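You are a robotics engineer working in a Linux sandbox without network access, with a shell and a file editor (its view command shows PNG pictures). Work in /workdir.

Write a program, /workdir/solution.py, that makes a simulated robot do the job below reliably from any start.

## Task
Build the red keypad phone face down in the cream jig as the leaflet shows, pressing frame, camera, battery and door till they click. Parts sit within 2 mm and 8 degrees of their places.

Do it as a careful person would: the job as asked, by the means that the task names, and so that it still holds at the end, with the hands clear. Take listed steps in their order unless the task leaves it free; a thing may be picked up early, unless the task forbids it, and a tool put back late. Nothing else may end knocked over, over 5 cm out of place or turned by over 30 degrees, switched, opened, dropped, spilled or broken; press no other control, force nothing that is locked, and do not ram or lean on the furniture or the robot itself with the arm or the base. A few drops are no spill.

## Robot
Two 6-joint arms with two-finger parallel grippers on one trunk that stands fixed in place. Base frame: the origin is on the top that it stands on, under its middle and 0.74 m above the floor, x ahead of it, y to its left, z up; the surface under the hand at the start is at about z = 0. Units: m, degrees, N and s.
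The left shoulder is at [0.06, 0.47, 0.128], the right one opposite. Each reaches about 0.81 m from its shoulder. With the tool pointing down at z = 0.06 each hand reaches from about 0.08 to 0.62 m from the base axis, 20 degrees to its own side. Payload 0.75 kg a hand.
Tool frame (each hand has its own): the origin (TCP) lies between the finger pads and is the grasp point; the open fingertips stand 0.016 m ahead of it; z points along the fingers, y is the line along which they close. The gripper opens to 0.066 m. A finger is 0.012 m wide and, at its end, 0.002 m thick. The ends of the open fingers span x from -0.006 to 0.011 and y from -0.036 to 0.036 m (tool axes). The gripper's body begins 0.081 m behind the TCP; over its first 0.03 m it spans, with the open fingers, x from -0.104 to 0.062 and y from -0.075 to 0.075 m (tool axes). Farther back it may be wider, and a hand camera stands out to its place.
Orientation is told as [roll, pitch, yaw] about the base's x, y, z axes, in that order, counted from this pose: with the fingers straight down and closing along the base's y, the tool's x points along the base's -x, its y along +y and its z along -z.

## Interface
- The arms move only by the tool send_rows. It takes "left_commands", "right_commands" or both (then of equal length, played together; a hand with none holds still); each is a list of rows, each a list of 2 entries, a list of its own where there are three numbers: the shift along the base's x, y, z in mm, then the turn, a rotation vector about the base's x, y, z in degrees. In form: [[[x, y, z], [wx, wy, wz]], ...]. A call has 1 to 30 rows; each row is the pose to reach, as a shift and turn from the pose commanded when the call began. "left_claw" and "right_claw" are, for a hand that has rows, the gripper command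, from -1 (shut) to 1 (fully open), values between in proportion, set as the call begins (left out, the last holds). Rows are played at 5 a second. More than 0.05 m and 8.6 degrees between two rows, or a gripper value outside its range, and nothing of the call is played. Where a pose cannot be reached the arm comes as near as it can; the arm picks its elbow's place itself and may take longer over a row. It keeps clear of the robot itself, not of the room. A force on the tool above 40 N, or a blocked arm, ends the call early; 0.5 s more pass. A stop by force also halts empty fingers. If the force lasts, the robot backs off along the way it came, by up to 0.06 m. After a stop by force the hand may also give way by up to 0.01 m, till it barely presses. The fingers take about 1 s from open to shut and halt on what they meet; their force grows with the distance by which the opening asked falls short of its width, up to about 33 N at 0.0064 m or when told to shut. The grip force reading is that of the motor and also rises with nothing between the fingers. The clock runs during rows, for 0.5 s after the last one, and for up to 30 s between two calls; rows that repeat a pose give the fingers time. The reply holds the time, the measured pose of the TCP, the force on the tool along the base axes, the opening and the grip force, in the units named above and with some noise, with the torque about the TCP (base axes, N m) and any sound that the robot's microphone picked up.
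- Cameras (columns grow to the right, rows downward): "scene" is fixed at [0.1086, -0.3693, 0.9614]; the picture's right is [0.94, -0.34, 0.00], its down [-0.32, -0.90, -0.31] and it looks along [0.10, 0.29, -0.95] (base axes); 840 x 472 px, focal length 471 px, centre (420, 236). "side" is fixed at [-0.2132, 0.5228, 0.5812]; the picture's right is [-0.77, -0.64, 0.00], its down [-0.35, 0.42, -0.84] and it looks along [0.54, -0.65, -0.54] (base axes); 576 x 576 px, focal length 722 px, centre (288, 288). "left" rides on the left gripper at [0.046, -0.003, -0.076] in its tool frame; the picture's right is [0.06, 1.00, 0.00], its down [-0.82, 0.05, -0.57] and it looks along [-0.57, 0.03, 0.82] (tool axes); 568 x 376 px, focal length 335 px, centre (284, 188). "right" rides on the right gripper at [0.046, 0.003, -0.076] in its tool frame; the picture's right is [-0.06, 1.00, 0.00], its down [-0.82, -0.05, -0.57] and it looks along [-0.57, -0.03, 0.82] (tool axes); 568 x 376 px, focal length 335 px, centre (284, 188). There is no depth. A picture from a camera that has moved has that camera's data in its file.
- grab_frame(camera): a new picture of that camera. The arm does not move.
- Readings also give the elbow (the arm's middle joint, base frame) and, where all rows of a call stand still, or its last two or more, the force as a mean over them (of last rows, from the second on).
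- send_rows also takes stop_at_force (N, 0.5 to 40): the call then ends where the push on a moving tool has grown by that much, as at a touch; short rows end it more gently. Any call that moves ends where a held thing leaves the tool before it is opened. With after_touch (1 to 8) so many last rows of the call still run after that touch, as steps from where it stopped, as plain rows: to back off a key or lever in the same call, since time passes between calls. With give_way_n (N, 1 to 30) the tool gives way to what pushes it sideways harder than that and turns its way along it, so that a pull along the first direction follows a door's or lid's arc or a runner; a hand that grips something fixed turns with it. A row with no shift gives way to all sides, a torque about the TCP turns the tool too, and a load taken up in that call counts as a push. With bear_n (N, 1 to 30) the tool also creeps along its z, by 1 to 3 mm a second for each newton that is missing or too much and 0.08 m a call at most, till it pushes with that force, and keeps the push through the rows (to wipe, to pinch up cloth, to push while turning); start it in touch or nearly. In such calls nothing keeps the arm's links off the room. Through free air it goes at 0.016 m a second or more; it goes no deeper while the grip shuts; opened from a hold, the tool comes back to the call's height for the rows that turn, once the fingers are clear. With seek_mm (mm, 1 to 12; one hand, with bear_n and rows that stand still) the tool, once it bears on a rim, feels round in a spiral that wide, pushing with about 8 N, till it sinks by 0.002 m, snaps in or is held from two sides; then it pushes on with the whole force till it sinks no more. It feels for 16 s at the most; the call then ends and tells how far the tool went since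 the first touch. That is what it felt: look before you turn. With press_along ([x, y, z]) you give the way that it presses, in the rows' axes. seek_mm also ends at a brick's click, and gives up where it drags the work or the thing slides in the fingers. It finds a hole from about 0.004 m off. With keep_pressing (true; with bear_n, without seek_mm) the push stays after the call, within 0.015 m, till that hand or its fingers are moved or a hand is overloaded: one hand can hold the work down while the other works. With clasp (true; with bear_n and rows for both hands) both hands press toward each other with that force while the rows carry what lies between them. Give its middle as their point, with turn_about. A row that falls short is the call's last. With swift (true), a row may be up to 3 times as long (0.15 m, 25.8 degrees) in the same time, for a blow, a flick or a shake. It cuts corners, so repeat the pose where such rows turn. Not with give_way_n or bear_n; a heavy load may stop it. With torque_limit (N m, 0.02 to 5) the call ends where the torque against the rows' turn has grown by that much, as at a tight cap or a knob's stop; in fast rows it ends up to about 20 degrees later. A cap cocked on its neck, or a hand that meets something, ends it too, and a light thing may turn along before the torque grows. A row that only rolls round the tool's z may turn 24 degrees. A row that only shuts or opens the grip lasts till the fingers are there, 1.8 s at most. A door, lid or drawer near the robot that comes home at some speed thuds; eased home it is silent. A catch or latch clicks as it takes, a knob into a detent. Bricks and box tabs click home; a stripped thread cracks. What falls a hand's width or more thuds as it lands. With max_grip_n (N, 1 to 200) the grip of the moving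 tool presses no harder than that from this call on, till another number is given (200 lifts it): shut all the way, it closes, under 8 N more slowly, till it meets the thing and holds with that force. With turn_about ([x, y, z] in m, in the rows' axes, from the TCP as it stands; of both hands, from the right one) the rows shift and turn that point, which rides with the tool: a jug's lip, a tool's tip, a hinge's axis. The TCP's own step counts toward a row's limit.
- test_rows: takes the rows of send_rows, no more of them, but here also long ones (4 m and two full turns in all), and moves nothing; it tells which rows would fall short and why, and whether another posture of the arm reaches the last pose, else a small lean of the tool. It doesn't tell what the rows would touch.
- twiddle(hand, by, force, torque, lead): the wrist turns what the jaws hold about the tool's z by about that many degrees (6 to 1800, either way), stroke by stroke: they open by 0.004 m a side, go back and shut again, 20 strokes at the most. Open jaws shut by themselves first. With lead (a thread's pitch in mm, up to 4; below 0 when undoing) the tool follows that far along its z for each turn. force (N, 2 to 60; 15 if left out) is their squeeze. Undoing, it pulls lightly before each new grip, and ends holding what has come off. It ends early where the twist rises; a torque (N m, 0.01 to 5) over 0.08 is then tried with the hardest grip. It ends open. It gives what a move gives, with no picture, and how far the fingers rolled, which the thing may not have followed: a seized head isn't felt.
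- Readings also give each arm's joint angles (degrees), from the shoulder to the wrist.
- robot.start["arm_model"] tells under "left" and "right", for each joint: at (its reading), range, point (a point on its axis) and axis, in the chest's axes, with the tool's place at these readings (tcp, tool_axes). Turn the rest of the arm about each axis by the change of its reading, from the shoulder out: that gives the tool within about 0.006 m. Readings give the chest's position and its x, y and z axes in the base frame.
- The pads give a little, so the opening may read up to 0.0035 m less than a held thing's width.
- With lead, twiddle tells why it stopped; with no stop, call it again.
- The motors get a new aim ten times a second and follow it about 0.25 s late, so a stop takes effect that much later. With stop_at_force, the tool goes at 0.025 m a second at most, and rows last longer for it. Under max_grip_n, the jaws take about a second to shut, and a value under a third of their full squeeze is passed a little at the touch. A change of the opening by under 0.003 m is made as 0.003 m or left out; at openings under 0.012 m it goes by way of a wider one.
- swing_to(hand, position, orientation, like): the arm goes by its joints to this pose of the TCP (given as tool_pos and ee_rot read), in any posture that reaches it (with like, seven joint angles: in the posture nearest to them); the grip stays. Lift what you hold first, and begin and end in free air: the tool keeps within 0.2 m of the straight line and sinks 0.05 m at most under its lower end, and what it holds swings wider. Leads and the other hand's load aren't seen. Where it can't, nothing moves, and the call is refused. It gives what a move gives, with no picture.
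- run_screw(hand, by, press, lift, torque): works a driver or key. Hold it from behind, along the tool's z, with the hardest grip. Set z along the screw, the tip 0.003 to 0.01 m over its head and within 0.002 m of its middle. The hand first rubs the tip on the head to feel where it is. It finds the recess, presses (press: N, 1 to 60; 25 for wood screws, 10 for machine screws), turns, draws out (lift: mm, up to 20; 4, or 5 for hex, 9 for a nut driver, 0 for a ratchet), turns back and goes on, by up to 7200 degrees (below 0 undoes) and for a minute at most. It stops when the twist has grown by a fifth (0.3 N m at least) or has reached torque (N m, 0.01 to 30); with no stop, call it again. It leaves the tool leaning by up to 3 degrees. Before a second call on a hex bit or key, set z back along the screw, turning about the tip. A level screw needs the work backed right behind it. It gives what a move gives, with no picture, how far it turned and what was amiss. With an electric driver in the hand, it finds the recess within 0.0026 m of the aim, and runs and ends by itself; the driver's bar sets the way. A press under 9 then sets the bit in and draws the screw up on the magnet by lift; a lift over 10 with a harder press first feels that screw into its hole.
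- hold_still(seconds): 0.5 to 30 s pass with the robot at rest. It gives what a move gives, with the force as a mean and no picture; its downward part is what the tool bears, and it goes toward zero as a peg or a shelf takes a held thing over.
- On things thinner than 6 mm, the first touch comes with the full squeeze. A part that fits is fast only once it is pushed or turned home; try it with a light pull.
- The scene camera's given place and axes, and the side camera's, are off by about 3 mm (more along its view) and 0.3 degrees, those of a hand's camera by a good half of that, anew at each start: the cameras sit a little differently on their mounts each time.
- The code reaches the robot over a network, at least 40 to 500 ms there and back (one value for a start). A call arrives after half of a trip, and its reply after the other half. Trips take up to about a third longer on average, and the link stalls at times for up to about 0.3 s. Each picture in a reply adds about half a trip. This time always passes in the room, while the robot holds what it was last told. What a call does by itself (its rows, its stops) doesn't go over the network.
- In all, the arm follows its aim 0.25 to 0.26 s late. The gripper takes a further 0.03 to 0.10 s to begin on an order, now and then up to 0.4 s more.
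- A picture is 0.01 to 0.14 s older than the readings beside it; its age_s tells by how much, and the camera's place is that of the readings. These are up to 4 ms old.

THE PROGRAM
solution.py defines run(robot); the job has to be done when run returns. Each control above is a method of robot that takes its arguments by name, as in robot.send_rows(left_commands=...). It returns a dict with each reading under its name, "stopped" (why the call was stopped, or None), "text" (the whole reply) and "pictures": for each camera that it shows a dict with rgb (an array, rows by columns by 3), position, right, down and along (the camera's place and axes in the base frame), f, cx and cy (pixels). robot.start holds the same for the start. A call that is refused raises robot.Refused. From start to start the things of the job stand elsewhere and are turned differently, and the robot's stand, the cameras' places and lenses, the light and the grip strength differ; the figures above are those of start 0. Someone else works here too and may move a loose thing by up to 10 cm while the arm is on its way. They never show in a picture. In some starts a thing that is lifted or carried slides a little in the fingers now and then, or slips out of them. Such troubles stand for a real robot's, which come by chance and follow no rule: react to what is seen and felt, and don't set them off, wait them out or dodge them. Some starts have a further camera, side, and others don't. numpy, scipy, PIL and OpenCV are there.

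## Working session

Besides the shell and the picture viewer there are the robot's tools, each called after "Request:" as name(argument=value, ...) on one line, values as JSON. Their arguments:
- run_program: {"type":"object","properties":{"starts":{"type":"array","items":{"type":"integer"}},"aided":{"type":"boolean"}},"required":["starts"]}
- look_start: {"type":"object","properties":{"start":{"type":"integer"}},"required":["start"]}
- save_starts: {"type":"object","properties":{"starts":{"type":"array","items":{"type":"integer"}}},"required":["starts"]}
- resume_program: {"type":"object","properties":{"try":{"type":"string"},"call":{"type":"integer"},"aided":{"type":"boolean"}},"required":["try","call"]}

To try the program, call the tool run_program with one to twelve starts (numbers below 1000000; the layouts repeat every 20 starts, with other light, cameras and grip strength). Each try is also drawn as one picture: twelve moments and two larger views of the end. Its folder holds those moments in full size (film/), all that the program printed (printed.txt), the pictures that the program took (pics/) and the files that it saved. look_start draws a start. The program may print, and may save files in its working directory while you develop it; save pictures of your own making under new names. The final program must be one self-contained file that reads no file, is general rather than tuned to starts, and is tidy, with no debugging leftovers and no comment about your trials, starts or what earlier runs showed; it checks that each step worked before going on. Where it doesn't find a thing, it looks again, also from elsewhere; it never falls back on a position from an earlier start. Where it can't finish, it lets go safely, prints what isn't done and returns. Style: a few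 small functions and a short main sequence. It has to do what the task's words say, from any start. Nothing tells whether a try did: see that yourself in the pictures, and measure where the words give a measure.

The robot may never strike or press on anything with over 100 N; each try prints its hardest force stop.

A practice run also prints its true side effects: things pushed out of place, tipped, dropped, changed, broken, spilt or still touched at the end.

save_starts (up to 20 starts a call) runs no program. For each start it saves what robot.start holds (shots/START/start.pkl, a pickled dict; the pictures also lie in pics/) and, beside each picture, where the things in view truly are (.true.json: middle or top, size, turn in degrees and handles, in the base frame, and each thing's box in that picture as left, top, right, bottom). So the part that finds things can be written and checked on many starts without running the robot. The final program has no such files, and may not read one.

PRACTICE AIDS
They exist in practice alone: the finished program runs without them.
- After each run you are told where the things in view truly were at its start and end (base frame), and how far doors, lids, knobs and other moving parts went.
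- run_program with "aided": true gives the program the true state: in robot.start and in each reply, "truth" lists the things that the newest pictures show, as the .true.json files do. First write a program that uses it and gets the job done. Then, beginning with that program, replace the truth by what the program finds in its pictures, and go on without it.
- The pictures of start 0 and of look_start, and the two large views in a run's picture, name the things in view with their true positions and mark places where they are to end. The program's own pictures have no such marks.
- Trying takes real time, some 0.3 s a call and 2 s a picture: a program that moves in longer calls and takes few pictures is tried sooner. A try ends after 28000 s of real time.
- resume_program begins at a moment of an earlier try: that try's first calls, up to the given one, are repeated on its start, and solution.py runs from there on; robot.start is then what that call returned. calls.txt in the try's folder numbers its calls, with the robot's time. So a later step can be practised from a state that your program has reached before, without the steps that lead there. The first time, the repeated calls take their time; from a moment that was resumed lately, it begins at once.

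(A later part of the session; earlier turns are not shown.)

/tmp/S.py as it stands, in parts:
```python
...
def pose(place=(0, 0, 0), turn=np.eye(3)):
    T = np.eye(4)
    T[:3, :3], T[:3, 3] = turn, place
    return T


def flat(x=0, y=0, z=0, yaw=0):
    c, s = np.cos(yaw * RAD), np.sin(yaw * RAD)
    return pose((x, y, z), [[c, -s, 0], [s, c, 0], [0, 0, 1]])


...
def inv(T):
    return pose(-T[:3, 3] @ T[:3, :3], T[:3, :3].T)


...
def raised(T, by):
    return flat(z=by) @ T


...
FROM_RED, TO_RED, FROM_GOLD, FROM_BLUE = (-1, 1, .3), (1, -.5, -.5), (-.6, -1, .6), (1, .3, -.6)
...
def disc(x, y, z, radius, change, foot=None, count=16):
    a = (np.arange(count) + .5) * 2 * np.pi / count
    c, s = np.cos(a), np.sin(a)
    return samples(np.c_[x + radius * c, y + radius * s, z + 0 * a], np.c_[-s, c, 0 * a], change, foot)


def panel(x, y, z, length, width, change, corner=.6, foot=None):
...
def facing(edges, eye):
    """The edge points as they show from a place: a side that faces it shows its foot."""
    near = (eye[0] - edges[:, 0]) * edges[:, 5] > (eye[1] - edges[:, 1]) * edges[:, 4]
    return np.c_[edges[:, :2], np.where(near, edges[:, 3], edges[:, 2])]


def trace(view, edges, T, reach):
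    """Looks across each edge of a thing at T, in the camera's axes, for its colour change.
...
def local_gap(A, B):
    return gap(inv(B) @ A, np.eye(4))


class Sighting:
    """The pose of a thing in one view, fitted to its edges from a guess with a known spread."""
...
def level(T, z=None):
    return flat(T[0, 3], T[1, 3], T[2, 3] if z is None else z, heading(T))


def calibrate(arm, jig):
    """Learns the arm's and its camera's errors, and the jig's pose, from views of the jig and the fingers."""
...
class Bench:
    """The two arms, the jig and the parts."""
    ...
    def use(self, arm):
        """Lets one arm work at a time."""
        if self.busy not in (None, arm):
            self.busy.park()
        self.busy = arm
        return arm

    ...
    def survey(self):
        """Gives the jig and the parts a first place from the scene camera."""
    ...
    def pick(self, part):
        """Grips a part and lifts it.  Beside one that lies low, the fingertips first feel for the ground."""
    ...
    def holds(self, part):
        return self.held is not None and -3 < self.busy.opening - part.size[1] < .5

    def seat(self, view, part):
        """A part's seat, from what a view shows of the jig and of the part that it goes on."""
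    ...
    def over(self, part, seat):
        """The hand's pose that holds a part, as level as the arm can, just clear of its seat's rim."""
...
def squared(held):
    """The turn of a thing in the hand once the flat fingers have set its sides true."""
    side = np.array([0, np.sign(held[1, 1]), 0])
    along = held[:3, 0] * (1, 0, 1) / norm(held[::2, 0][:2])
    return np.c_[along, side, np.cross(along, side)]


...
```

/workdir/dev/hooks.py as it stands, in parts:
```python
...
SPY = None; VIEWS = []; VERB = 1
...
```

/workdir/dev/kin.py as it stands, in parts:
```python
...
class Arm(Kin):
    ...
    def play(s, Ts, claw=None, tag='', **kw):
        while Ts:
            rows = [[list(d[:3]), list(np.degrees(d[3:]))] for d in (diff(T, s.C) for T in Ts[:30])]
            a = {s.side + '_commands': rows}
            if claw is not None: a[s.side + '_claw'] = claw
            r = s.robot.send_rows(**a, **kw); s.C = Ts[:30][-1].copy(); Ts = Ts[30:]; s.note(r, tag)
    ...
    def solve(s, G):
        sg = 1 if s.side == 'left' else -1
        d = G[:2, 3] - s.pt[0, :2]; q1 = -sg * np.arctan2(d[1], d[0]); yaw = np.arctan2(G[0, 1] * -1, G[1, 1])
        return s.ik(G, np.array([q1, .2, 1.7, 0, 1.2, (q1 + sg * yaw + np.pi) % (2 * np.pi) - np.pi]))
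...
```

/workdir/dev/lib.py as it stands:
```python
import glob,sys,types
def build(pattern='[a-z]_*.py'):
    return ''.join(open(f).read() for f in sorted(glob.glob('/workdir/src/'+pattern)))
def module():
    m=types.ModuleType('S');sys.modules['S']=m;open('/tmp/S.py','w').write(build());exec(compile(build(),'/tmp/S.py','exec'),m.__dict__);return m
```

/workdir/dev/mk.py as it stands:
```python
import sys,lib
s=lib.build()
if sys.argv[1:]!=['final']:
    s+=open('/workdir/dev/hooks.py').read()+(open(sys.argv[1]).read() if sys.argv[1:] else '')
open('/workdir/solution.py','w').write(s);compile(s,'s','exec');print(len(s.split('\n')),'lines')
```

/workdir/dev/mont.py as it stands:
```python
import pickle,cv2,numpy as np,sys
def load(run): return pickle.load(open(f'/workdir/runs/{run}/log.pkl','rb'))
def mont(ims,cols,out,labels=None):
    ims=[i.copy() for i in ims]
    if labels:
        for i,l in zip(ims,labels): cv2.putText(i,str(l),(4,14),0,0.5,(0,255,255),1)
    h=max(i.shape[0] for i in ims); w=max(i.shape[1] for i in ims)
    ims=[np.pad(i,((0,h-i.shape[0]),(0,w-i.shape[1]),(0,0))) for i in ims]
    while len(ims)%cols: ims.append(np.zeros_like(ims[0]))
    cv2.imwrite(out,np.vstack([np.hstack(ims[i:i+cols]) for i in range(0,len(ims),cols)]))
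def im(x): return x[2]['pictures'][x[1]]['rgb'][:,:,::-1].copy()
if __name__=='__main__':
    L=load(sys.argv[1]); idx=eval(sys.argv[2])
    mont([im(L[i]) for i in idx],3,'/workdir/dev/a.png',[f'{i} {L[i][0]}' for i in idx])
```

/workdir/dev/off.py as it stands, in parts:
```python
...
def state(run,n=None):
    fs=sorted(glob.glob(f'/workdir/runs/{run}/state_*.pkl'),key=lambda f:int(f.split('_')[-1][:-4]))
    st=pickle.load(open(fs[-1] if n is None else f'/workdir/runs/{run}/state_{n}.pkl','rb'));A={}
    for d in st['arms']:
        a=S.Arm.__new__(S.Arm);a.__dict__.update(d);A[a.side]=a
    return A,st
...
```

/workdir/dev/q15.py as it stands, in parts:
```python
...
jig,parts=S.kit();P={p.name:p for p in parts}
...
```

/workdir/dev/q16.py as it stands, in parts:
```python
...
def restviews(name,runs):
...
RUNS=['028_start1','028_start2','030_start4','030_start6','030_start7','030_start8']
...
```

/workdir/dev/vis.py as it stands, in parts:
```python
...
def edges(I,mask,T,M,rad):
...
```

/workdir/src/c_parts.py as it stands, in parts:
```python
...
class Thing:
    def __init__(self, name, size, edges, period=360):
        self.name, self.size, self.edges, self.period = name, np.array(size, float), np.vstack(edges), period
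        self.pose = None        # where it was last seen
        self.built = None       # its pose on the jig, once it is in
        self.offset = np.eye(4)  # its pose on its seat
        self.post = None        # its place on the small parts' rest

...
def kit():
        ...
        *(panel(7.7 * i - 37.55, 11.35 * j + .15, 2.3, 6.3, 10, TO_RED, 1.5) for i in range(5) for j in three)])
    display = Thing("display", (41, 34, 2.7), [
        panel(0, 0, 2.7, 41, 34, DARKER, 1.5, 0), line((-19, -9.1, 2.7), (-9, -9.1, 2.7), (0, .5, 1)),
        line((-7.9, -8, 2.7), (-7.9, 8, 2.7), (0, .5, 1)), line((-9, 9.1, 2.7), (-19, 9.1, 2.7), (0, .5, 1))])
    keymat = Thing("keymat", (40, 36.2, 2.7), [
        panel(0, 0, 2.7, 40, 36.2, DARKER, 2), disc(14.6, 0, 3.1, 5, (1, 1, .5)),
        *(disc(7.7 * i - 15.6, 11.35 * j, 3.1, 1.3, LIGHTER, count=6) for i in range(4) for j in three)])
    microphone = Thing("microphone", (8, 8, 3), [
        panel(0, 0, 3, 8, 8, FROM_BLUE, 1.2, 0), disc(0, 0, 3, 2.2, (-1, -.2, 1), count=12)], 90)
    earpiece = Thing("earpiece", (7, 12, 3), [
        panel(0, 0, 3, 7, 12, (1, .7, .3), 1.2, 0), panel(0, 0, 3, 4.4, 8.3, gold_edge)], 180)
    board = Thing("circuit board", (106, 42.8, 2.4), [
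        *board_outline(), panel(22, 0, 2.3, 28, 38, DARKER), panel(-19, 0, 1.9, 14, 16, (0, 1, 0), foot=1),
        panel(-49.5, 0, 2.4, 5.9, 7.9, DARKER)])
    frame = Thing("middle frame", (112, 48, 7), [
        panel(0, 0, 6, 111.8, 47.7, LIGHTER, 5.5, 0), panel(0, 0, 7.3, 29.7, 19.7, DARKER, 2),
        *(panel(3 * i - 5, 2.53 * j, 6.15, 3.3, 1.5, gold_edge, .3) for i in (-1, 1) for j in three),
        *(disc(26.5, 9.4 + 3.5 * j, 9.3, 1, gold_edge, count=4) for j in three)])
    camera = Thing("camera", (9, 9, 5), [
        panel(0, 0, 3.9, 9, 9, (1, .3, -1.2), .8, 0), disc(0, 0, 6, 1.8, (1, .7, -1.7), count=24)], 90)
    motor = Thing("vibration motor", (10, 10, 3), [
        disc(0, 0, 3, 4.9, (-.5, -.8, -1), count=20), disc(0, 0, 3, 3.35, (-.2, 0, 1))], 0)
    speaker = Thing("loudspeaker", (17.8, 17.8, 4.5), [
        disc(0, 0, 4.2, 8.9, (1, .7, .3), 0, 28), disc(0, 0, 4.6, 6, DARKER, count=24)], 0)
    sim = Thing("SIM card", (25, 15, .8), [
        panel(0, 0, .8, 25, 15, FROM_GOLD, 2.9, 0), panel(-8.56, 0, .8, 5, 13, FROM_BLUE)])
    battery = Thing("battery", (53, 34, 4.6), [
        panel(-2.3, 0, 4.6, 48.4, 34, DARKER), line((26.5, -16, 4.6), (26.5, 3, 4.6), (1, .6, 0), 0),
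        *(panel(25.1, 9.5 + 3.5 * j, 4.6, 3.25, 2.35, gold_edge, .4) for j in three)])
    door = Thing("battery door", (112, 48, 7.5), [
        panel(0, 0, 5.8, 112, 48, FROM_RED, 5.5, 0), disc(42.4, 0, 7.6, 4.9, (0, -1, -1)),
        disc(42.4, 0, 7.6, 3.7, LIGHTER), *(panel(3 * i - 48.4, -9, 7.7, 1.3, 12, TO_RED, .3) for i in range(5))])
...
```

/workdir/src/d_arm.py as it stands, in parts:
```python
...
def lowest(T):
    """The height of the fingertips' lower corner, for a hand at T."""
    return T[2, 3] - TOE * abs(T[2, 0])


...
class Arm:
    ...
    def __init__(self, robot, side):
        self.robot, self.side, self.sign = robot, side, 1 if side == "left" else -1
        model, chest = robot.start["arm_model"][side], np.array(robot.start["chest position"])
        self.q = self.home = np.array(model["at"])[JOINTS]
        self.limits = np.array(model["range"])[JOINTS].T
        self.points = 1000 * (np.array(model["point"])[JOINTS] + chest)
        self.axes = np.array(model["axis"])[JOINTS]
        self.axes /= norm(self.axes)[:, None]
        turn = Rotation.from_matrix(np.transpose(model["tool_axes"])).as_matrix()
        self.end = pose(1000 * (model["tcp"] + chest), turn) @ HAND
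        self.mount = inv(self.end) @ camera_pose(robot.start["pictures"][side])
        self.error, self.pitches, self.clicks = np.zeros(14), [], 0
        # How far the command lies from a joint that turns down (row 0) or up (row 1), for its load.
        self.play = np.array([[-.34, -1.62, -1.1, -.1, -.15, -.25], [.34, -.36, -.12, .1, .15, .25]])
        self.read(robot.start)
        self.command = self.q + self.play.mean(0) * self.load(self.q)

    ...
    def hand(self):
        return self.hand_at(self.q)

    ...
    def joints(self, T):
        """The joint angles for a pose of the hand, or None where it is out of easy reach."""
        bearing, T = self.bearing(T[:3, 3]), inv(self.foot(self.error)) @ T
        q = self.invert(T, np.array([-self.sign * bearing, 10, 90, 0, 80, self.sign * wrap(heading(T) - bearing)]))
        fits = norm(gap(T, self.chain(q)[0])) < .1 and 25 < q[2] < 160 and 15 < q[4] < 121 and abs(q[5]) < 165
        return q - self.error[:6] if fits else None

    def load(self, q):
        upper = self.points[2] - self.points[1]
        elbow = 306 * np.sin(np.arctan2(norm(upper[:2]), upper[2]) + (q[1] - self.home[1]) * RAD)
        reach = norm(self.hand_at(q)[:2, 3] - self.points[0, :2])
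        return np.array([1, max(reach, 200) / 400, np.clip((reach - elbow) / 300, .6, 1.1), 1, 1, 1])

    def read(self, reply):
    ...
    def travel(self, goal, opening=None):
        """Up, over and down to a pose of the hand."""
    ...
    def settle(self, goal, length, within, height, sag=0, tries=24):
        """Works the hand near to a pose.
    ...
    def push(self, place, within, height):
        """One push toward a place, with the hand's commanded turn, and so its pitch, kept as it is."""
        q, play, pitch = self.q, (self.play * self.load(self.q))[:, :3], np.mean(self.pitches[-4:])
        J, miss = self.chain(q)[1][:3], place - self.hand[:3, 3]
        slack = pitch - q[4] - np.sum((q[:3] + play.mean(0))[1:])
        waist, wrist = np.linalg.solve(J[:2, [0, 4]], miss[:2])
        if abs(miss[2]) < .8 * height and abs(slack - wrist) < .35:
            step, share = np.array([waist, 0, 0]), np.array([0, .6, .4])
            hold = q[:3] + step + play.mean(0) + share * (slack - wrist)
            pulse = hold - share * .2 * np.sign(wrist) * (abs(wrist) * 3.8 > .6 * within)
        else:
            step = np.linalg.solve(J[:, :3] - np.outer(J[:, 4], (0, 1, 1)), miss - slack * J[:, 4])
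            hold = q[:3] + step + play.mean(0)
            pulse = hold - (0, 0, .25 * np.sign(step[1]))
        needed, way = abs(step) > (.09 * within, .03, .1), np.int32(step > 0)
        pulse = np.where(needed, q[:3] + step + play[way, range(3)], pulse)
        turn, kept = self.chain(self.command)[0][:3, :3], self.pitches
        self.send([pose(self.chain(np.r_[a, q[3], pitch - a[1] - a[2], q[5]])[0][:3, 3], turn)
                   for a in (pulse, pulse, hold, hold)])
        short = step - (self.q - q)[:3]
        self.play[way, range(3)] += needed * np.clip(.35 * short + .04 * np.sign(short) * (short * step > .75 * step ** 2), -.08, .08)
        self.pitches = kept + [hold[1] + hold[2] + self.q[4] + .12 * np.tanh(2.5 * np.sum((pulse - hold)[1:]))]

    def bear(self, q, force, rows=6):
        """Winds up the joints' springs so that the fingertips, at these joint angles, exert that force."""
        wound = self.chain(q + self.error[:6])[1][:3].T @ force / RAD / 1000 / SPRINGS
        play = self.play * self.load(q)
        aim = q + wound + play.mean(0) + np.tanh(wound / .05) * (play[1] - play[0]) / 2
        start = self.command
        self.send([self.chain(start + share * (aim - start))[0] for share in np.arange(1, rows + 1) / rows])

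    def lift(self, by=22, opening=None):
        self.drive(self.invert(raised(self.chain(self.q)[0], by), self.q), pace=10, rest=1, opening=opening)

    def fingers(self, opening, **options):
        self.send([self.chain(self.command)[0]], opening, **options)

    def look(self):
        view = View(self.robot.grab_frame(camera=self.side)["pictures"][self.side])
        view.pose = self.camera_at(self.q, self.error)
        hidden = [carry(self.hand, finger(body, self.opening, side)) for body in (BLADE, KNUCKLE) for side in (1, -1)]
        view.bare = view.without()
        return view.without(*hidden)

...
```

View /workdir/dev/a.png

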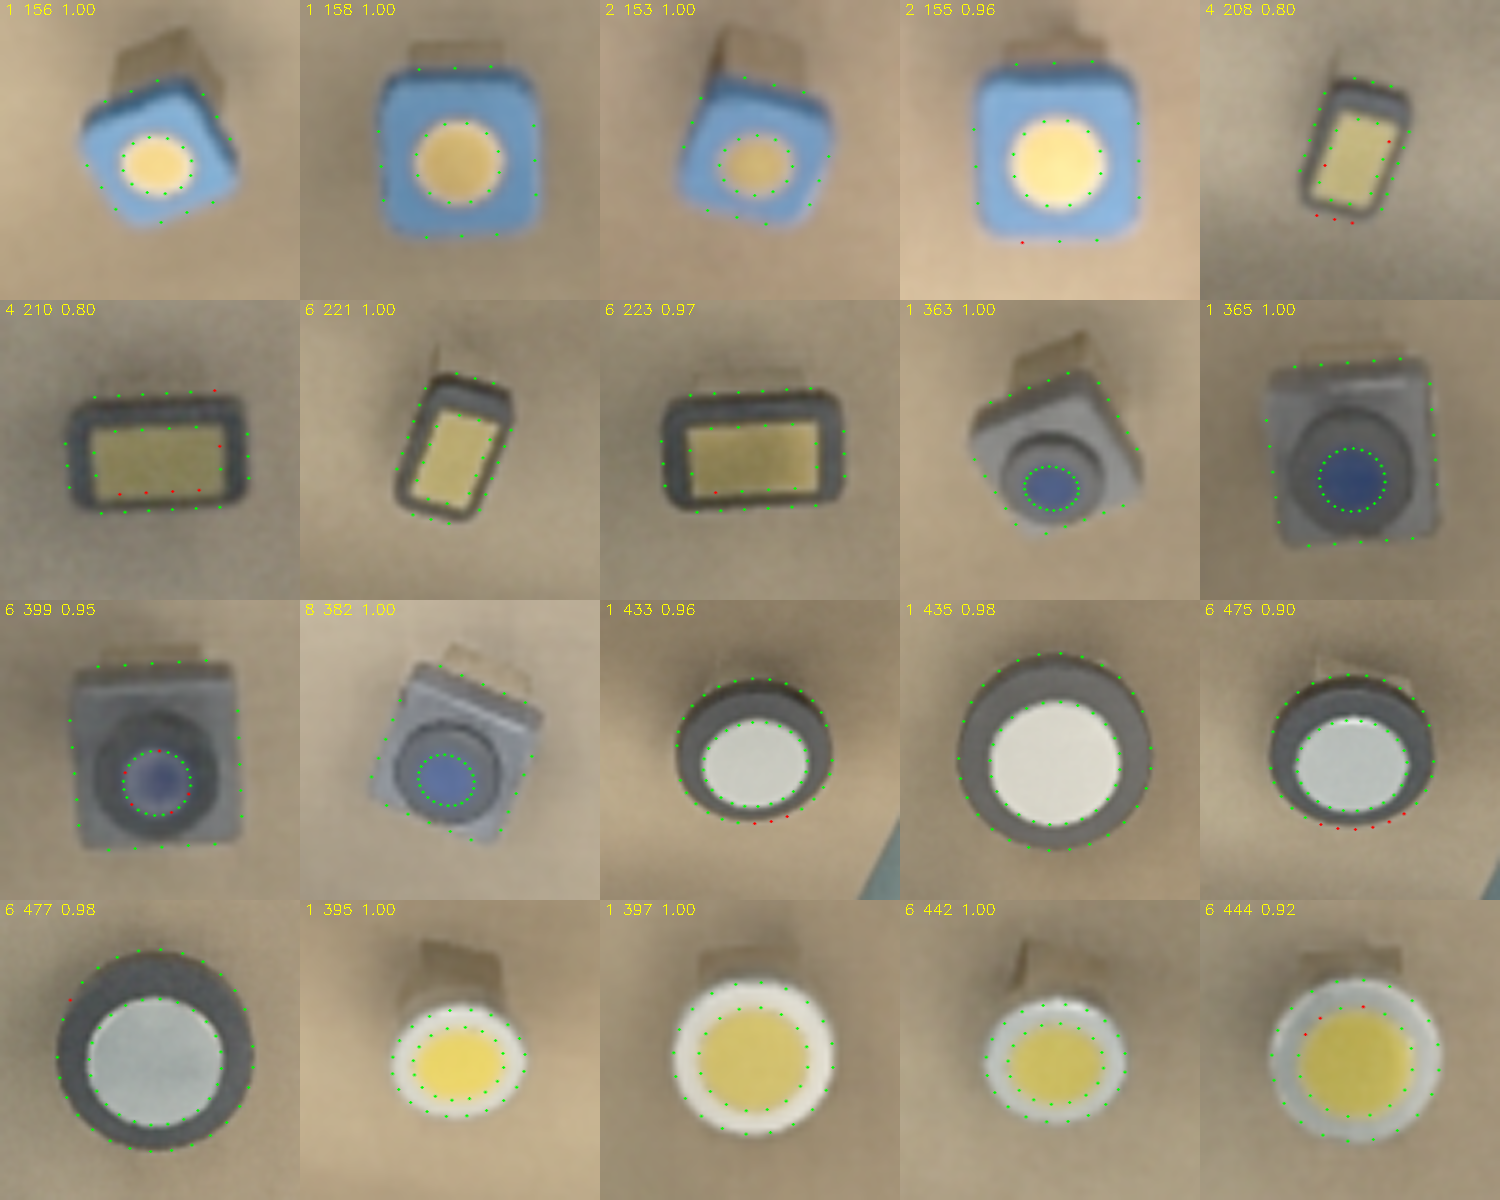

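```bash
cd /workdir/dev; cat > q17.py <<'E'
from q16 import *
from scipy.sparse import lil_matrix
g=(-1,-.8,-.2);three=(-1,0,1)
M={'microphone':(lambda a,zt,zf,r,zd:np.vstack([S.panel(0,0,zt,a,a,S.FROM_BLUE,1.2,zf),S.disc(0,0,zd,r,(-1,-.2,1),count=16)]),[8,3,0,2.2,3.2],[1,2,3]),
'earpiece':(lambda a,b,zt,zf,c,d,zd:np.vstack([S.panel(0,0,zt,a,b,(1,.7,.3),1.2,zf),S.panel(0,0,zd,c,d,g)]),[7,12,3,0,4.4,8.3,3.2],[2,3,4,5]),
'camera':(lambda a,zt,zf,r,zd:np.vstack([S.panel(0,0,zt,a,a,(1,.3,-1.2),.8,zf),S.disc(0,0,zd,r,(1,.7,-1.7),count=24)]),[9,3.9,0,1.8,6],[1,2,3]),
'loudspeaker':(lambda a,zt,zf,r,zd:np.vstack([S.disc(0,0,zt,a,(1,.7,.3),zf,28),S.disc(0,0,zd,r,S.DARKER,count=24)]),[9,4.2,0,6,4.6],[1,2,3]),
'vibration motor':(lambda a,zt,r,zd:np.vstack([S.disc(0,0,zt,a,(-.5,-.8,-1),count=20),S.disc(0,0,zd,r,(-.2,0,1))]),[4.9,3,3.35,3.2],[0,1,2])}
for name,(f,x0,free) in M.items():
  for fr in (free,sorted(set(free+[0]+([1] if name=='earpiece' else [])))):
    vs=restviews(name,RUNS);x=np.array(x0,float)
    Ts=[S.level(T,16.3) for v,T in vs]
    for it in range(8):
        E=f(*x);H=np.zeros((len(fr),)*2);bb=np.zeros(len(fr));sc=[]
        for i,(v,_) in enumerate(vs):
            s=S.Sighting(v,E,Ts[i],(2,2,.01,.01,.01,3));Ts[i]=s.pose;sc.append(s.score)
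            Tc=s.seen;d,J,sh,ok=S.trace(v,E,Tc,2);eye=S.inv(Tc)[:3,3];P=S.facing(E,eye);cols=[]
            for k in fr:
                y=x.copy();y[k]+=1e-4;E2=f(*y)
                if len(E2)!=len(E): y[k]-=2e-4;E2=f(*y);cols.append(np.sum(J[:,:3]*(P-S.facing(E2,eye)),1)/1e-4)
                else: cols.append(np.sum(J[:,:3]*(S.facing(E2,eye)-P),1)/1e-4)
            w=ok/(1+(d/.7)**2)**2;G=np.array(cols).T;Jp=J[:,[0,1,5]]
            App=Jp.T*w@Jp+np.eye(3)*.01;K=np.linalg.solve(App,Jp.T*w@G);G2=G-Jp@K
            H+=G2.T*w@G2;bb+=G2.T*w@d
        x[fr]+=np.linalg.solve(H+np.eye(len(fr))*.5,bb)
    print(name,len(vs),x,'score %.2f min %.2f'%(np.mean(sc),min(sc)))
E
python q17.py
```

```text
microphone 11 [8.   2.9  0.5  2.18 3.2 ] score 0.99 min 0.93
microphone 11 [8.07 2.82 0.61 2.18 3.2 ] score 1.00 min 1.00
earpiece 6 [ 7.   12.    2.67  0.46  4.69  8.34  3.2 ] score 1.00 min 1.00
earpiece 6 [ 6.99 11.93  2.71  0.43  4.69  8.34  3.2 ] score 1.00 min 1.00
camera 10 [9.   3.86 0.54 1.76 6.  ] score 0.96 min 0.89
camera 10 [8.95 3.94 0.49 1.76 6.  ] score 0.96 min 0.84
loudspeaker 4 [9.   3.43 0.9  5.98 4.6 ] score 0.99 min 0.96
loudspeaker 4 [8.91 3.62 0.69 5.98 4.6 ] score 0.99 min 0.96
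vibration motor 4 [4.93 2.86 3.32 3.2 ] score 0.97 min 0.92
vibration motor 4 [4.93 2.86 3.32 3.2 ] score 0.97 min 0.92
```

```bash
cd /workdir/dev; python - <<'E'
from off import *
for run in ['027_start0','028_start1','028_start2','030_start4','030_start6','030_start7','030_start8']:
    fs=sorted(int(f.split('_')[-1][:-4]) for f in glob.glob(f'/workdir/runs/{run}/state_*.pkl'))
    for n in fs[len(fs)//2::max(1,len(fs)//2-1)]:
        A,st=state(run,n);print(run,n,*[A[s].play[:,:3].T.ravel() for s in A])
E
grep -h "settle" ../runs/030_start*/printed.txt | awk '{print $2,$3}' | sort | uniq -c | sort -k2,2 -k3,3n | awk '{printf "%s:%s x%s  ",$2,$3,$1}'
```

```text
027_start0 490 [-0.37  0.34 -1.67 -0.33 -1.29  0.03] [-0.39  0.42 -1.63 -0.28 -1.43  0.18]
027_start0 559 [-0.47  0.41 -1.67 -0.31 -1.28  0.07] [-0.39  0.4  -1.59 -0.22 -1.42  0.09]
028_start1 238 [-0.33  0.42 -1.76 -0.18 -1.07  0.05] [-0.43  0.42 -1.72 -0.21 -1.26 -0.04]
028_start1 431 [-0.45  0.41 -1.63 -0.3  -1.21 -0.03] [-0.35  0.45 -1.77 -0.32 -1.24  0.09]
028_start2 118 [-0.37  0.43 -1.53 -0.21 -1.13 -0.16] [-0.34  0.34 -1.62 -0.36 -1.1  -0.12]
028_start2 149 [-0.33  0.4  -1.53 -0.16 -1.36 -0.21] [-0.34  0.34 -1.62 -0.36 -1.1  -0.12]
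030_start4 127 [-0.34  0.34 -1.62 -0.36 -1.1  -0.12] [-0.34  0.46 -1.84 -0.23 -1.22  0.13]
030_start4 164 [-0.46  0.45 -1.7  -0.22 -1.18 -0.07] [-0.34  0.46 -1.84 -0.23 -1.22  0.13]
030_start4 206 [-0.46  0.45 -1.7  -0.22 -1.18 -0.07] [-0.29  0.31 -1.86 -0.07 -1.22  0.25]
030_start6 395 [-0.39  0.36 -1.71 -0.27 -1.16  0.03] [-0.3   0.33 -1.62 -0.11 -1.35 -0.03]
030_start6 838 [-0.39  0.36 -1.71 -0.27 -1.16  0.03] [-0.14  0.48 -1.69 -0.25 -1.52  0.18]
030_start7 114 [-0.34  0.41 -1.67 -0.34 -1.13  0.03] [-0.34  0.34 -1.62 -0.36 -1.1  -0.12]
030_start7 147 [-0.44  0.36 -1.67 -0.36 -1.17  0.11] [-0.34  0.34 -1.62 -0.36 -1.1  -0.12]
030_start8 241 [-0.33  0.39 -1.54 -0.19 -1.18  0.02] [-0.39  0.34 -1.58 -0.28 -1.2  -0.13]
030_start8 380 [-0.33  0.32 -1.54 -0.1  -1.34  0.02] [-0.34  0.44 -1.74 -0.16 -1.2   0.02]
False:12 x15  False:24 x6  True:1 x20  True:2 x40  True:3 x40  True:4 x22  True:5 x16  True:6 x10  True:7 x8  True:8 x4  True:9 x6  True:10 x4  True:11 x1  True:12 x1  True:13 x1  True:15 x2  True:16 x1  True:20 x1  
```

```bash
cd /workdir; cp -r src src_old2; python - <<'E'
import re
p='/workdir/src/c_parts.py';s=open(p).read()
s=s.replace("""        self.pose = None        # where""","""        self.marks = np.vstack(edges[1:]) if size[0] < 20 else self.edges    # what shows against any ground
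        self.pose = None        # where""")
s=s.replace("panel(0, 0, 3, 8, 8, FROM_BLUE, 1.2, 0), disc(0, 0, 3, 2.2, (-1, -.2, 1), count=12)","panel(0, 0, 2.85, 8, 8, FROM_BLUE, 1.2, .55), disc(0, 0, 3.2, 2.2, (-1, -.2, 1))")
s=s.replace("panel(0, 0, 3, 7, 12, (1, .7, .3), 1.2, 0), panel(0, 0, 3, 4.4, 8.3, gold_edge)","panel(0, 0, 2.7, 7, 12, (1, .7, .3), 1.2, .45), panel(0, 0, 3.2, 4.7, 8.35, gold_edge, .3)")
s=s.replace("panel(0, 0, 3.9, 9, 9, (1, .3, -1.2), .8, 0), disc(0, 0, 6, 1.8,","panel(0, 0, 3.9, 9, 9, (1, .3, -1.2), .8, .5), disc(0, 0, 6, 1.76,")
s=s.replace("disc(0, 0, 3, 4.9, (-.5, -.8, -1), count=20), disc(0, 0, 3, 3.35, (-.2, 0, 1))","disc(0, 0, 2.85, 4.93, (-.5, -.8, -1), count=20), disc(0, 0, 3.2, 3.32, (-.2, 0, 1))")
s=s.replace("disc(0, 0, 4.2, 8.9, (1, .7, .3), 0, 28)","disc(0, 0, 3.5, 8.95, (1, .7, .3), .75, 28)")
open(p,'w').write(s)
p='/workdir/src/d_arm.py';s=open(p).read()
s=s.replace("""BLADE = ""","""# How far the command lies from a joint that turns down (row 0) or up (row 1), for its load.
PLAY = np.array([[-.36, -1.65, -1.15, -.1, -.15, -.25], [.38, -.3, -.05, .1, .15, .25]])
BLADE = """,1)
s=s.replace("""        self.error, self.pitches, self.clicks = np.zeros(14), [], 0
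        # How far the command lies from a joint that turns down (row 0) or up (row 1), for its load.
        self.play = np.array([[-.34, -1.62, -1.1, -.1, -.15, -.25], [.34, -.36, -.12, .1, .15, .25]])
""","""        self.error, self.play, self.pitches, self.clicks = np.zeros(14), PLAY.copy(), [], 0
""")
s=s.replace("""        self.play[way, range(3)] += needed * np.clip(.35 * short + .04 * np.sign(short) * (short * step > .75 * step ** 2), -.08, .08)
""","""        stuck = short * step > .75 * step ** 2
        self.play[way, range(3)] += needed * np.clip(.35 * short + .04 * np.sign(short) * stuck, -.08, .08)
        self.play = np.clip(self.play, PLAY - .25, PLAY + .25)
""")
open(p,'w').write(s)
E
cd dev; python q15.py microphone,earpiece,camera,loudspeaker,"vibration motor" 030_start4 030_start6 030_start7 030_start8 >/tmp/a; sed -i 's/p\.edges/p.marks/g' q15.py;  python q15.py microphone,earpiece,camera,loudspeaker,"vibration motor" 030_start4 030_start6 030_start7 030_start8 > /tmp/b; paste <(cut -c1-50 /tmp/a) <(cut -c15- /tmp/b)
cat > x8.py <<'E'
VERB=0
def main(robot):
    b = Bench(robot); b.survey(); a=b.use(b.arms[1]); calibrate(a, b.jig)
    p=[p for p in b.parts if p.name=='microphone'][0]; p.base=b.jig; p.seat=flat(-40,0,0); p.rim=1.7
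    b.pick(p); rng=np.random.default_rng(0)
    def jigpose(v): return Sighting(v,b.jig.edges,a.jig,(.7,.7,.4,.2,.2,.25),(6,4,3,2,1.5,1.5)).pose
    a.travel(raised(b.over(p,a.jig@p.seat),6))
    for k in range(30):
        goal=b.over(p,a.jig@p.seat@flat(*rng.uniform(-2,2,2)))
        n=SPY.n; a.settle(goal,0,.6,.6,tries=10); H0=a.hand
        if k%2: a.bear(a.joints(raised(goal,-1)),(0,0,-3.5),rows=2)
        H1=a.hand
        v=a.look(); s=Sighting(v,p.marks,a.hand@b.held,(1.5,.15,.1,.1,.1,.4),(6,4,3,2,1.5,1.5)); J=jigpose(v); A=inv(J)@s.pose
        a.fingers(13); H2=a.hand; a.lift(8); v=a.look(); J2=jigpose(v)
        t=Sighting(v,p.edges,J2@level(A,0),(2,2,.05,.05,.05,6),(8,6,4,3,2,1.5,1.5)); B=inv(J2)@t.pose
        print('touch' if k%2 else 'drop ','%.2f %.2f'%(s.score,t.score),'err',local_gap(B,A)[[0,1,5]],'z %.1f'%A[2,3],'bear',local_gap(H1,H0)[:3],'open',local_gap(H2,H1)[:3],SPY.n-n)
        if t.score<.5: break
        T=level(t.pose); hold=inv(b.held); hold[0,3]=0; g=T@hold; g=raised(g,T[2,3]+1-lowest(g))
        a.settle(g,0,.8,.7,tries=8); a.bear(a.joints(raised(g,-1)),(0,0,-1.5),rows=2); a.fingers(0,max_grip_n=9)
        held=inv(a.hand)@T; b.held=pose(held[:3,3]*(1,0,1),squared(held)); a.lift(4)
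        if not b.holds(p): print('lost'); break
E
python mk.py x8.py
```

```text
030_start4 179 microphone 0.95 [-0.75  0.01  0.01 	 microphone 0.75 [-0.78  0.02  0.02 -0.01 -0.    0.  ]
030_start4 192 microphone 0.90 [-0.72 -0.    0.01 	 microphone 0.69 [-0.72  0.    0.05 -0.    0.02  0.  ]
030_start4 216 earpiece 0.84 [-0.25  0.03 -0.01 -0	 earpiece 0.81 [-0.28  0.03  0.02 -0.04  0.01 -0.05]
030_start4 223 earpiece 0.75 [-0.22  0.04  0.02 -0	 earpiece 0.81 [-0.23  0.04  0.04 -0.02  0.02 -0.01]
030_start6 191 microphone 1.00 [-0.04  0.02 -0.   	 microphone 0.81 [ 0.01  0.01  0.03 -0.    0.02 -0.  ]
030_start6 195 microphone 0.84 [ 0.01  0.01  0.01 	 microphone 0.81 [-0.02  0.02  0.03 -0.01  0.02 -0.  ]
030_start6 232 earpiece 0.83 [ 0.51  0.06 -0.07 -0	 earpiece 0.75 [ 0.5   0.06 -0.04 -0.03 -0.02 -0.03]
030_start6 240 earpiece 0.74 [ 0.51  0.05 -0.05 -0	 earpiece 0.75 [ 0.51  0.05 -0.04 -0.03 -0.02 -0.02]
030_start6 276 earpiece 0.82 [-1.54  0.07 -0.06 -0	 earpiece 0.69 [-1.82  0.07  0.   -0.04 -0.02 -0.01]
030_start6 289 earpiece 0.50 [ 0.04  0.05  0.04 -0	 earpiece 1.00 [-1.77  0.07 -0.01 -0.03 -0.04 -0.02]
030_start6 412 camera 0.56 [ 0.73 -0.07 -0.01  0.0	 camera 0.71 [ 0.75 -0.04 -0.01  0.05  0.   -0.  ]
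030_start6 422 camera 0.66 [ 0.64  0.01 -0.01 -0.0	 camera 0.88 [ 0.64  0.01 -0.01 -0.03 -0.    0.  ]
030_start6 451 vibration motor 0.95 [ 0.05  0.02  	 vibration motor 0.88 [ 0.01  0.02  0.07 -0.    0.03 -0.  ]
030_start6 460 vibration motor 0.95 [ 0.05  0.02  	 vibration motor 0.88 [-0.    0.02  0.06 -0.01  0.02 -0.  ]
030_start6 483 loudspeaker 0.78 [ 0.37  0.02  0.09	 loudspeaker 0.88 [ 0.35  0.04  0.07 -0.01  0.05  0.  ]
030_start6 489 loudspeaker 0.68 [ 0.36  0.04  0.04	 loudspeaker 0.88 [ 0.35  0.04  0.08 -0.01  0.05  0.  ]
030_start7 161 microphone 1.00 [-0.25  0.05  0.01 	 microphone 0.81 [-0.24  0.05  0.03 -0.02  0.01 -0.  ]
030_start7 171 microphone 0.95 [-0.24  0.06  0.01 	 microphone 0.81 [-0.23  0.06  0.04 -0.04  0.02  0.  ]
030_start7 220 microphone 0.95 [-0.15  0.18  0.06 	 microphone 1.00 [-0.1   0.14  0.04 -0.06 -0.   -0.  ]
030_start7 243 microphone 0.95 [-0.21  0.11  0.08 	 microphone 1.00 [-0.16  0.13  0.06 -0.05 -0.02 -0.  ]
030_start8 200 microphone 1.00 [-0.12  0.04 -0.04 	 microphone 0.88 [-0.09  0.05 -0.01 -0.01 -0.01 -0.  ]
030_start8 209 microphone 0.90 [-0.11  0.02 -0.05 	 microphone 0.88 [-0.1   0.02 -0.    0.01 -0.01 -0.  ]
030_start8 251 earpiece 0.89 [-0.11  0.01 -0.07  0	 earpiece 1.00 [-0.13  0.   -0.07 -0.01 -0.02 -0.  ]
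030_start8 256 earpiece 0.79 [-0.08  0.   -0.1  -0	 earpiece 1.00 [-0.13  0.01 -0.08 -0.01 -0.02 -0.01]
1105 lines
```

Request:
run_program(starts=[7,4])

```text
start 7: the program ran to its end; ended at 86 s after 45 calls; force stops 0; side effects: none; picture: runs/036_start7/film.png
truly, at the start (base frame, m): front housing middle [0.168, 0.167, 0.02], turned -78.0 degrees; rubber keymat middle [0.236, 0.219, 0.018], turned -78.0 degrees; display module middle [0.252, 0.145, 0.018], turned -78.0 degrees; keypad circuit board middle [0.322, 0.199, 0.017], turned -78.0 degrees; loudspeaker middle [0.224, -0.166, 0.018], turned -58.0 degrees; sim card middle [0.279, -0.256, 0.016], turned -58.0 degrees; middle frame middle [0.343, 0.004, 0.005], turned -106.0 degrees; keypad battery middle [0.317, -0.168, 0.019], turned -58.0 degrees; battery door middle [0.429, 0.021, 0.004], turned -89.0 degrees; housing parts rest middle [0.246, 0.183, 0.008], turned -78.0 degrees; small parts rest middle [0.257, -0.205, 0.008], turned -58.0 degrees; keypad phone leaflet middle [0.587, 0.017, 0.133], turned -86.0 degrees; button cap middle [0.34, 0.365, 0.015], turned -90.0 degrees; port cover middle [0.395, 0.365, 0.02], turned -90.0 degrees; torch module middle [0.29, 0.365, 0.014], turned -90.0 degrees; circuit parts rest middle [0.318, 0.425, 0.008], turned -90.0 degrees
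truly, at the end (base frame, m): front housing middle [0.168, 0.167, 0.02], turned -78.0 degrees; rubber keymat middle [0.236, 0.219, 0.018], turned -78.0 degrees; display module middle [0.252, 0.145, 0.018], turned -78.0 degrees; microphone middle [0.259, 0.049, 0.014], turned -90.0 degrees; keypad circuit board middle [0.322, 0.199, 0.017], turned -78.0 degrees; loudspeaker middle [0.224, -0.166, 0.018], turned -58.0 degrees; sim card middle [0.279, -0.256, 0.016], turned -58.0 degrees; middle frame middle [0.343, 0.004, 0.005], turned -106.0 degrees; keypad battery middle [0.317, -0.168, 0.019], turned -58.0 degrees; battery door middle [0.429, 0.021, 0.004], turned -89.0 degrees; housing parts rest middle [0.246, 0.183, 0.008], turned -78.0 degrees; charge indicator middle [0.235, 0.365, 0.014], turned -90.0 degrees; torch module middle [0.29, 0.365, 0.014], turned -90.0 degrees; spring plate middle [0.24, 0.46, 0.018], turned -90.0 degrees; copper contact plate middle [0.318, 0.46, 0.021], turned -90.0 degrees; button cap middle [0.34, 0.365, 0.015], turned -90.0 degrees

start 4: the program ran to its end; ended at 95 s after 50 calls; force stops 0; side effects: none; picture: runs/036_start4/film.png
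truly, at the start (base frame, m): front housing middle [0.119, 0.138, 0.02], turned -97.0 degrees; rubber keymat middle [0.201, 0.165, 0.018], turned -97.0 degrees; display module middle [0.192, 0.09, 0.018], turned -97.0 degrees; earpiece middle [0.147, -0.182, 0.018], turned -99.0 degrees; microphone middle [0.139, -0.232, 0.018], turned -99.0 degrees; keypad circuit board middle [0.276, 0.119, 0.017], turned -97.0 degrees; loudspeaker middle [0.22, -0.195, 0.018], turned -99.0 degrees; vibration motor middle [0.211, -0.249, 0.018], turned -99.0 degrees; sim card middle [0.203, -0.298, 0.016], turned -99.0 degrees; middle frame middle [0.368, -0.074, 0.005], turned 152.0 degrees; camera module middle [0.131, -0.281, 0.019], turned -99.0 degrees; keypad battery middle [0.289, -0.257, 0.019], turned -99.0 degrees; battery door middle [0.174, -0.037, 0.004], turned -96.0 degrees; housing parts rest middle [0.198, 0.128, 0.008], turned -97.0 degrees; small parts rest middle [0.22, -0.245, 0.008], turned -99.0 degrees; keypad phone leaflet middle [0.602, -0.07, 0.133], turned -94.0 degrees
truly, at the end (base frame, m): front housing middle [0.119, 0.138, 0.02], turned -97.0 degrees; rubber keymat middle [0.201, 0.165, 0.018], turned -97.0 degrees; display module middle [0.192, 0.09, 0.018], turned -97.0 degrees; earpiece middle [0.147, -0.182, 0.018], turned -99.0 degrees; microphone middle [0.259, -0.051, 0.014], turned -91.0 degrees; keypad circuit board middle [0.276, 0.119, 0.017], turned -97.0 degrees; loudspeaker middle [0.22, -0.195, 0.018], turned -99.0 degrees; sim card middle [0.203, -0.298, 0.016], turned -99.0 degrees; middle frame middle [0.368, -0.074, 0.005], turned 152.0 degrees; camera module middle [0.131, -0.281, 0.019], turned -99.0 degrees; keypad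 battery middle [0.289, -0.257, 0.019], turned -99.0 degrees; battery door middle [0.174, -0.037, 0.004], turned -96.0 degrees; housing parts rest middle [0.198, 0.128, 0.008], turned -97.0 degrees; spring plate middle [0.24, 0.36, 0.018], turned -90.0 degrees; copper contact plate middle [0.318, 0.36, 0.021], turned -90.0 degrees; small parts rest middle [0.22, -0.245, 0.008], turned -99.0 degrees
```

```bash
cd /workdir; for d in $(ls -d runs/* | tail -2); do echo $d; cat $d/printed.txt | cut -c1-200 | sed 's/ *$//' | sort -s -k1,1; done
```

```text
runs/036_start4

                                  ~~^^^^^^^^^^^^^^^^
                                 ~~~~~~^^^^^^^^^^^^^^^^^^^^^^^^^^^^^^^^^^^^^^^^^^
         ~~~~~~~~~~~~~~~~~~~^^^^^
    a.settle(g,0,.8,.7,tries=8); a.bear(a.joints(raised(g,-1)),(0,0,-1.5),rows=2); a.fingers(0,max_grip_n=9)
    n0 = SPY.n; r = old(*a, **k); fn(r, n0, *a, **k); return r
    try: (main or final_run)(SPY)
  File "solution.py", line 1073, in run
  File "solution.py", line 1102, in main
  File "solution.py", line 1028, in new
 located #30 microphone right [ 138.62 -231.68   15.99  -99.5 ] true None
 picked #38 width 7.0 force 17.5 hold [ -0.35  -0.     1.33   0.    -0.1  180.  ]
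Traceback (most recent call last):
TypeError: <lambda>() got an unexpected keyword argument 'rows'
cal right [ 0.37 -0.35 -0.17 -0.31  0.17  3.   -0.36  0.91  1.41  0.06  0.04 -0.01 -0.26  0.29] [258.65 -89.38  11.99   0.     0.   -89.61] t 59.7
calls 50 sim 95.3 real 125 cpu 16 fitted 0
drop  0.75 1.00 err [ 0.29  0.05 -0.79] z 3.2 bear [0. 0. 0.] open [ 0.  -0.   0.1] 9
runs/036_start7

                                  ~~^^^^^^^^^^^^^^^^
                                 ~~~~~~^^^^^^^^^^^^^^^^^^^^^^^^^^^^^^^^^^^^^^^^^^
         ~~~~~~~~~~~~~~~~~~~^^^^^
    a.settle(g,0,.8,.7,tries=8); a.bear(a.joints(raised(g,-1)),(0,0,-1.5),rows=2); a.fingers(0,max_grip_n=9)
    n0 = SPY.n; r = old(*a, **k); fn(r, n0, *a, **k); return r
    try: (main or final_run)(SPY)
  File "solution.py", line 1073, in run
  File "solution.py", line 1102, in main
  File "solution.py", line 1028, in new
 located #30 microphone right [ 185.59 -247.97   16.78  -57.45] true None
 picked #34 width 7.0 force 17.3 hold [  1.03  -0.     0.68   0.    -2.94 180.  ]
Traceback (most recent call last):
TypeError: <lambda>() got an unexpected keyword argument 'rows'
cal right [ 0.85 -0.46 -0.4  -1.58  0.79  0.46  0.4   0.45  4.07 -0.02  0.01  0.42 -0.34  0.54] [256.51   9.83  12.27  -0.    -0.01 -89.52] t 55.9
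calls 45 sim 86.4 real 110 cpu 9 fitted 0
drop  0.81 1.00 err [ 0.09  0.03 -0.03] z 2.6 bear [0. 0. 0.] open [ 0.24 -0.23 -0.01] 8
```

```bash
cd /workdir; ls; ls src dev runs | head -150; wc -l src/*
```

```text
dev
pics
runs
shots
solution.py
src
src_old1
src_old2
start0
dev:
D.pkl
Ts.pkl
a.png
b.png
base0.py
base1.py
cal.pkl
calcam.py
f1.py
f2.py
gba.pkl
gba.py
hooks.py
hous.pkl
k1.py
kin.py
lib.py
m1.py
m2.py
m3.py
m4.py
m5.py
m6.py
mk.py
mont.py
n1.py
n2.py
n3.py
n4.py
n5.py
n6.py
n7.py
o1.py
o2.py
o3.py
o4.py
o5.py
o6.py
o7.py
o8.py
o9.py
off.py
p1.py
p2.py
q1.py
q10.py
q11.py
q12.py
q13.py
q14.py
q15.py
q16.py
q17.py
q2.py
q3.py
q4.py
q5.py
q6.py
q7.py
q8.py
q9.py
s1.py
sheet.py
sheet0.png
sheet1.png
sheet2.png
sheet3.png
stats.py
t1.py
t2.py
t3.py
top.py
tops.png
vis.py
x1.py
x2.py
x3.py
x4.py
x5.py
x6.py
x7.py
x8.py

runs:
002_start3
003_start0
004_start0
005_start0
006_start0
006_start5
007_start0
008_start0
009_start0
010_start0
011_start0
012_start0
013_start0
014_start0
015_start0
016_start0
017_start0
018_start0
019_start0
020_start0
021_start0
022_start0
023_start0
024_start0
025_start0
026_start0
027_start0
028_start1
028_start2
028_start4
029_start0
030_start4
030_start6
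030_start7
030_start8
031_start0
032_start7
033_start0
033_start7
034_start8
035_start3
036_start4
036_start7

src:
a_geo.py
b_vision.py
c_parts.py
d_arm.py
e_task.py
  111 src/a_geo.py
  145 src/b_vision.py
   88 src/c_parts.py
  263 src/d_arm.py
  391 src/e_task.py
  998 total
```

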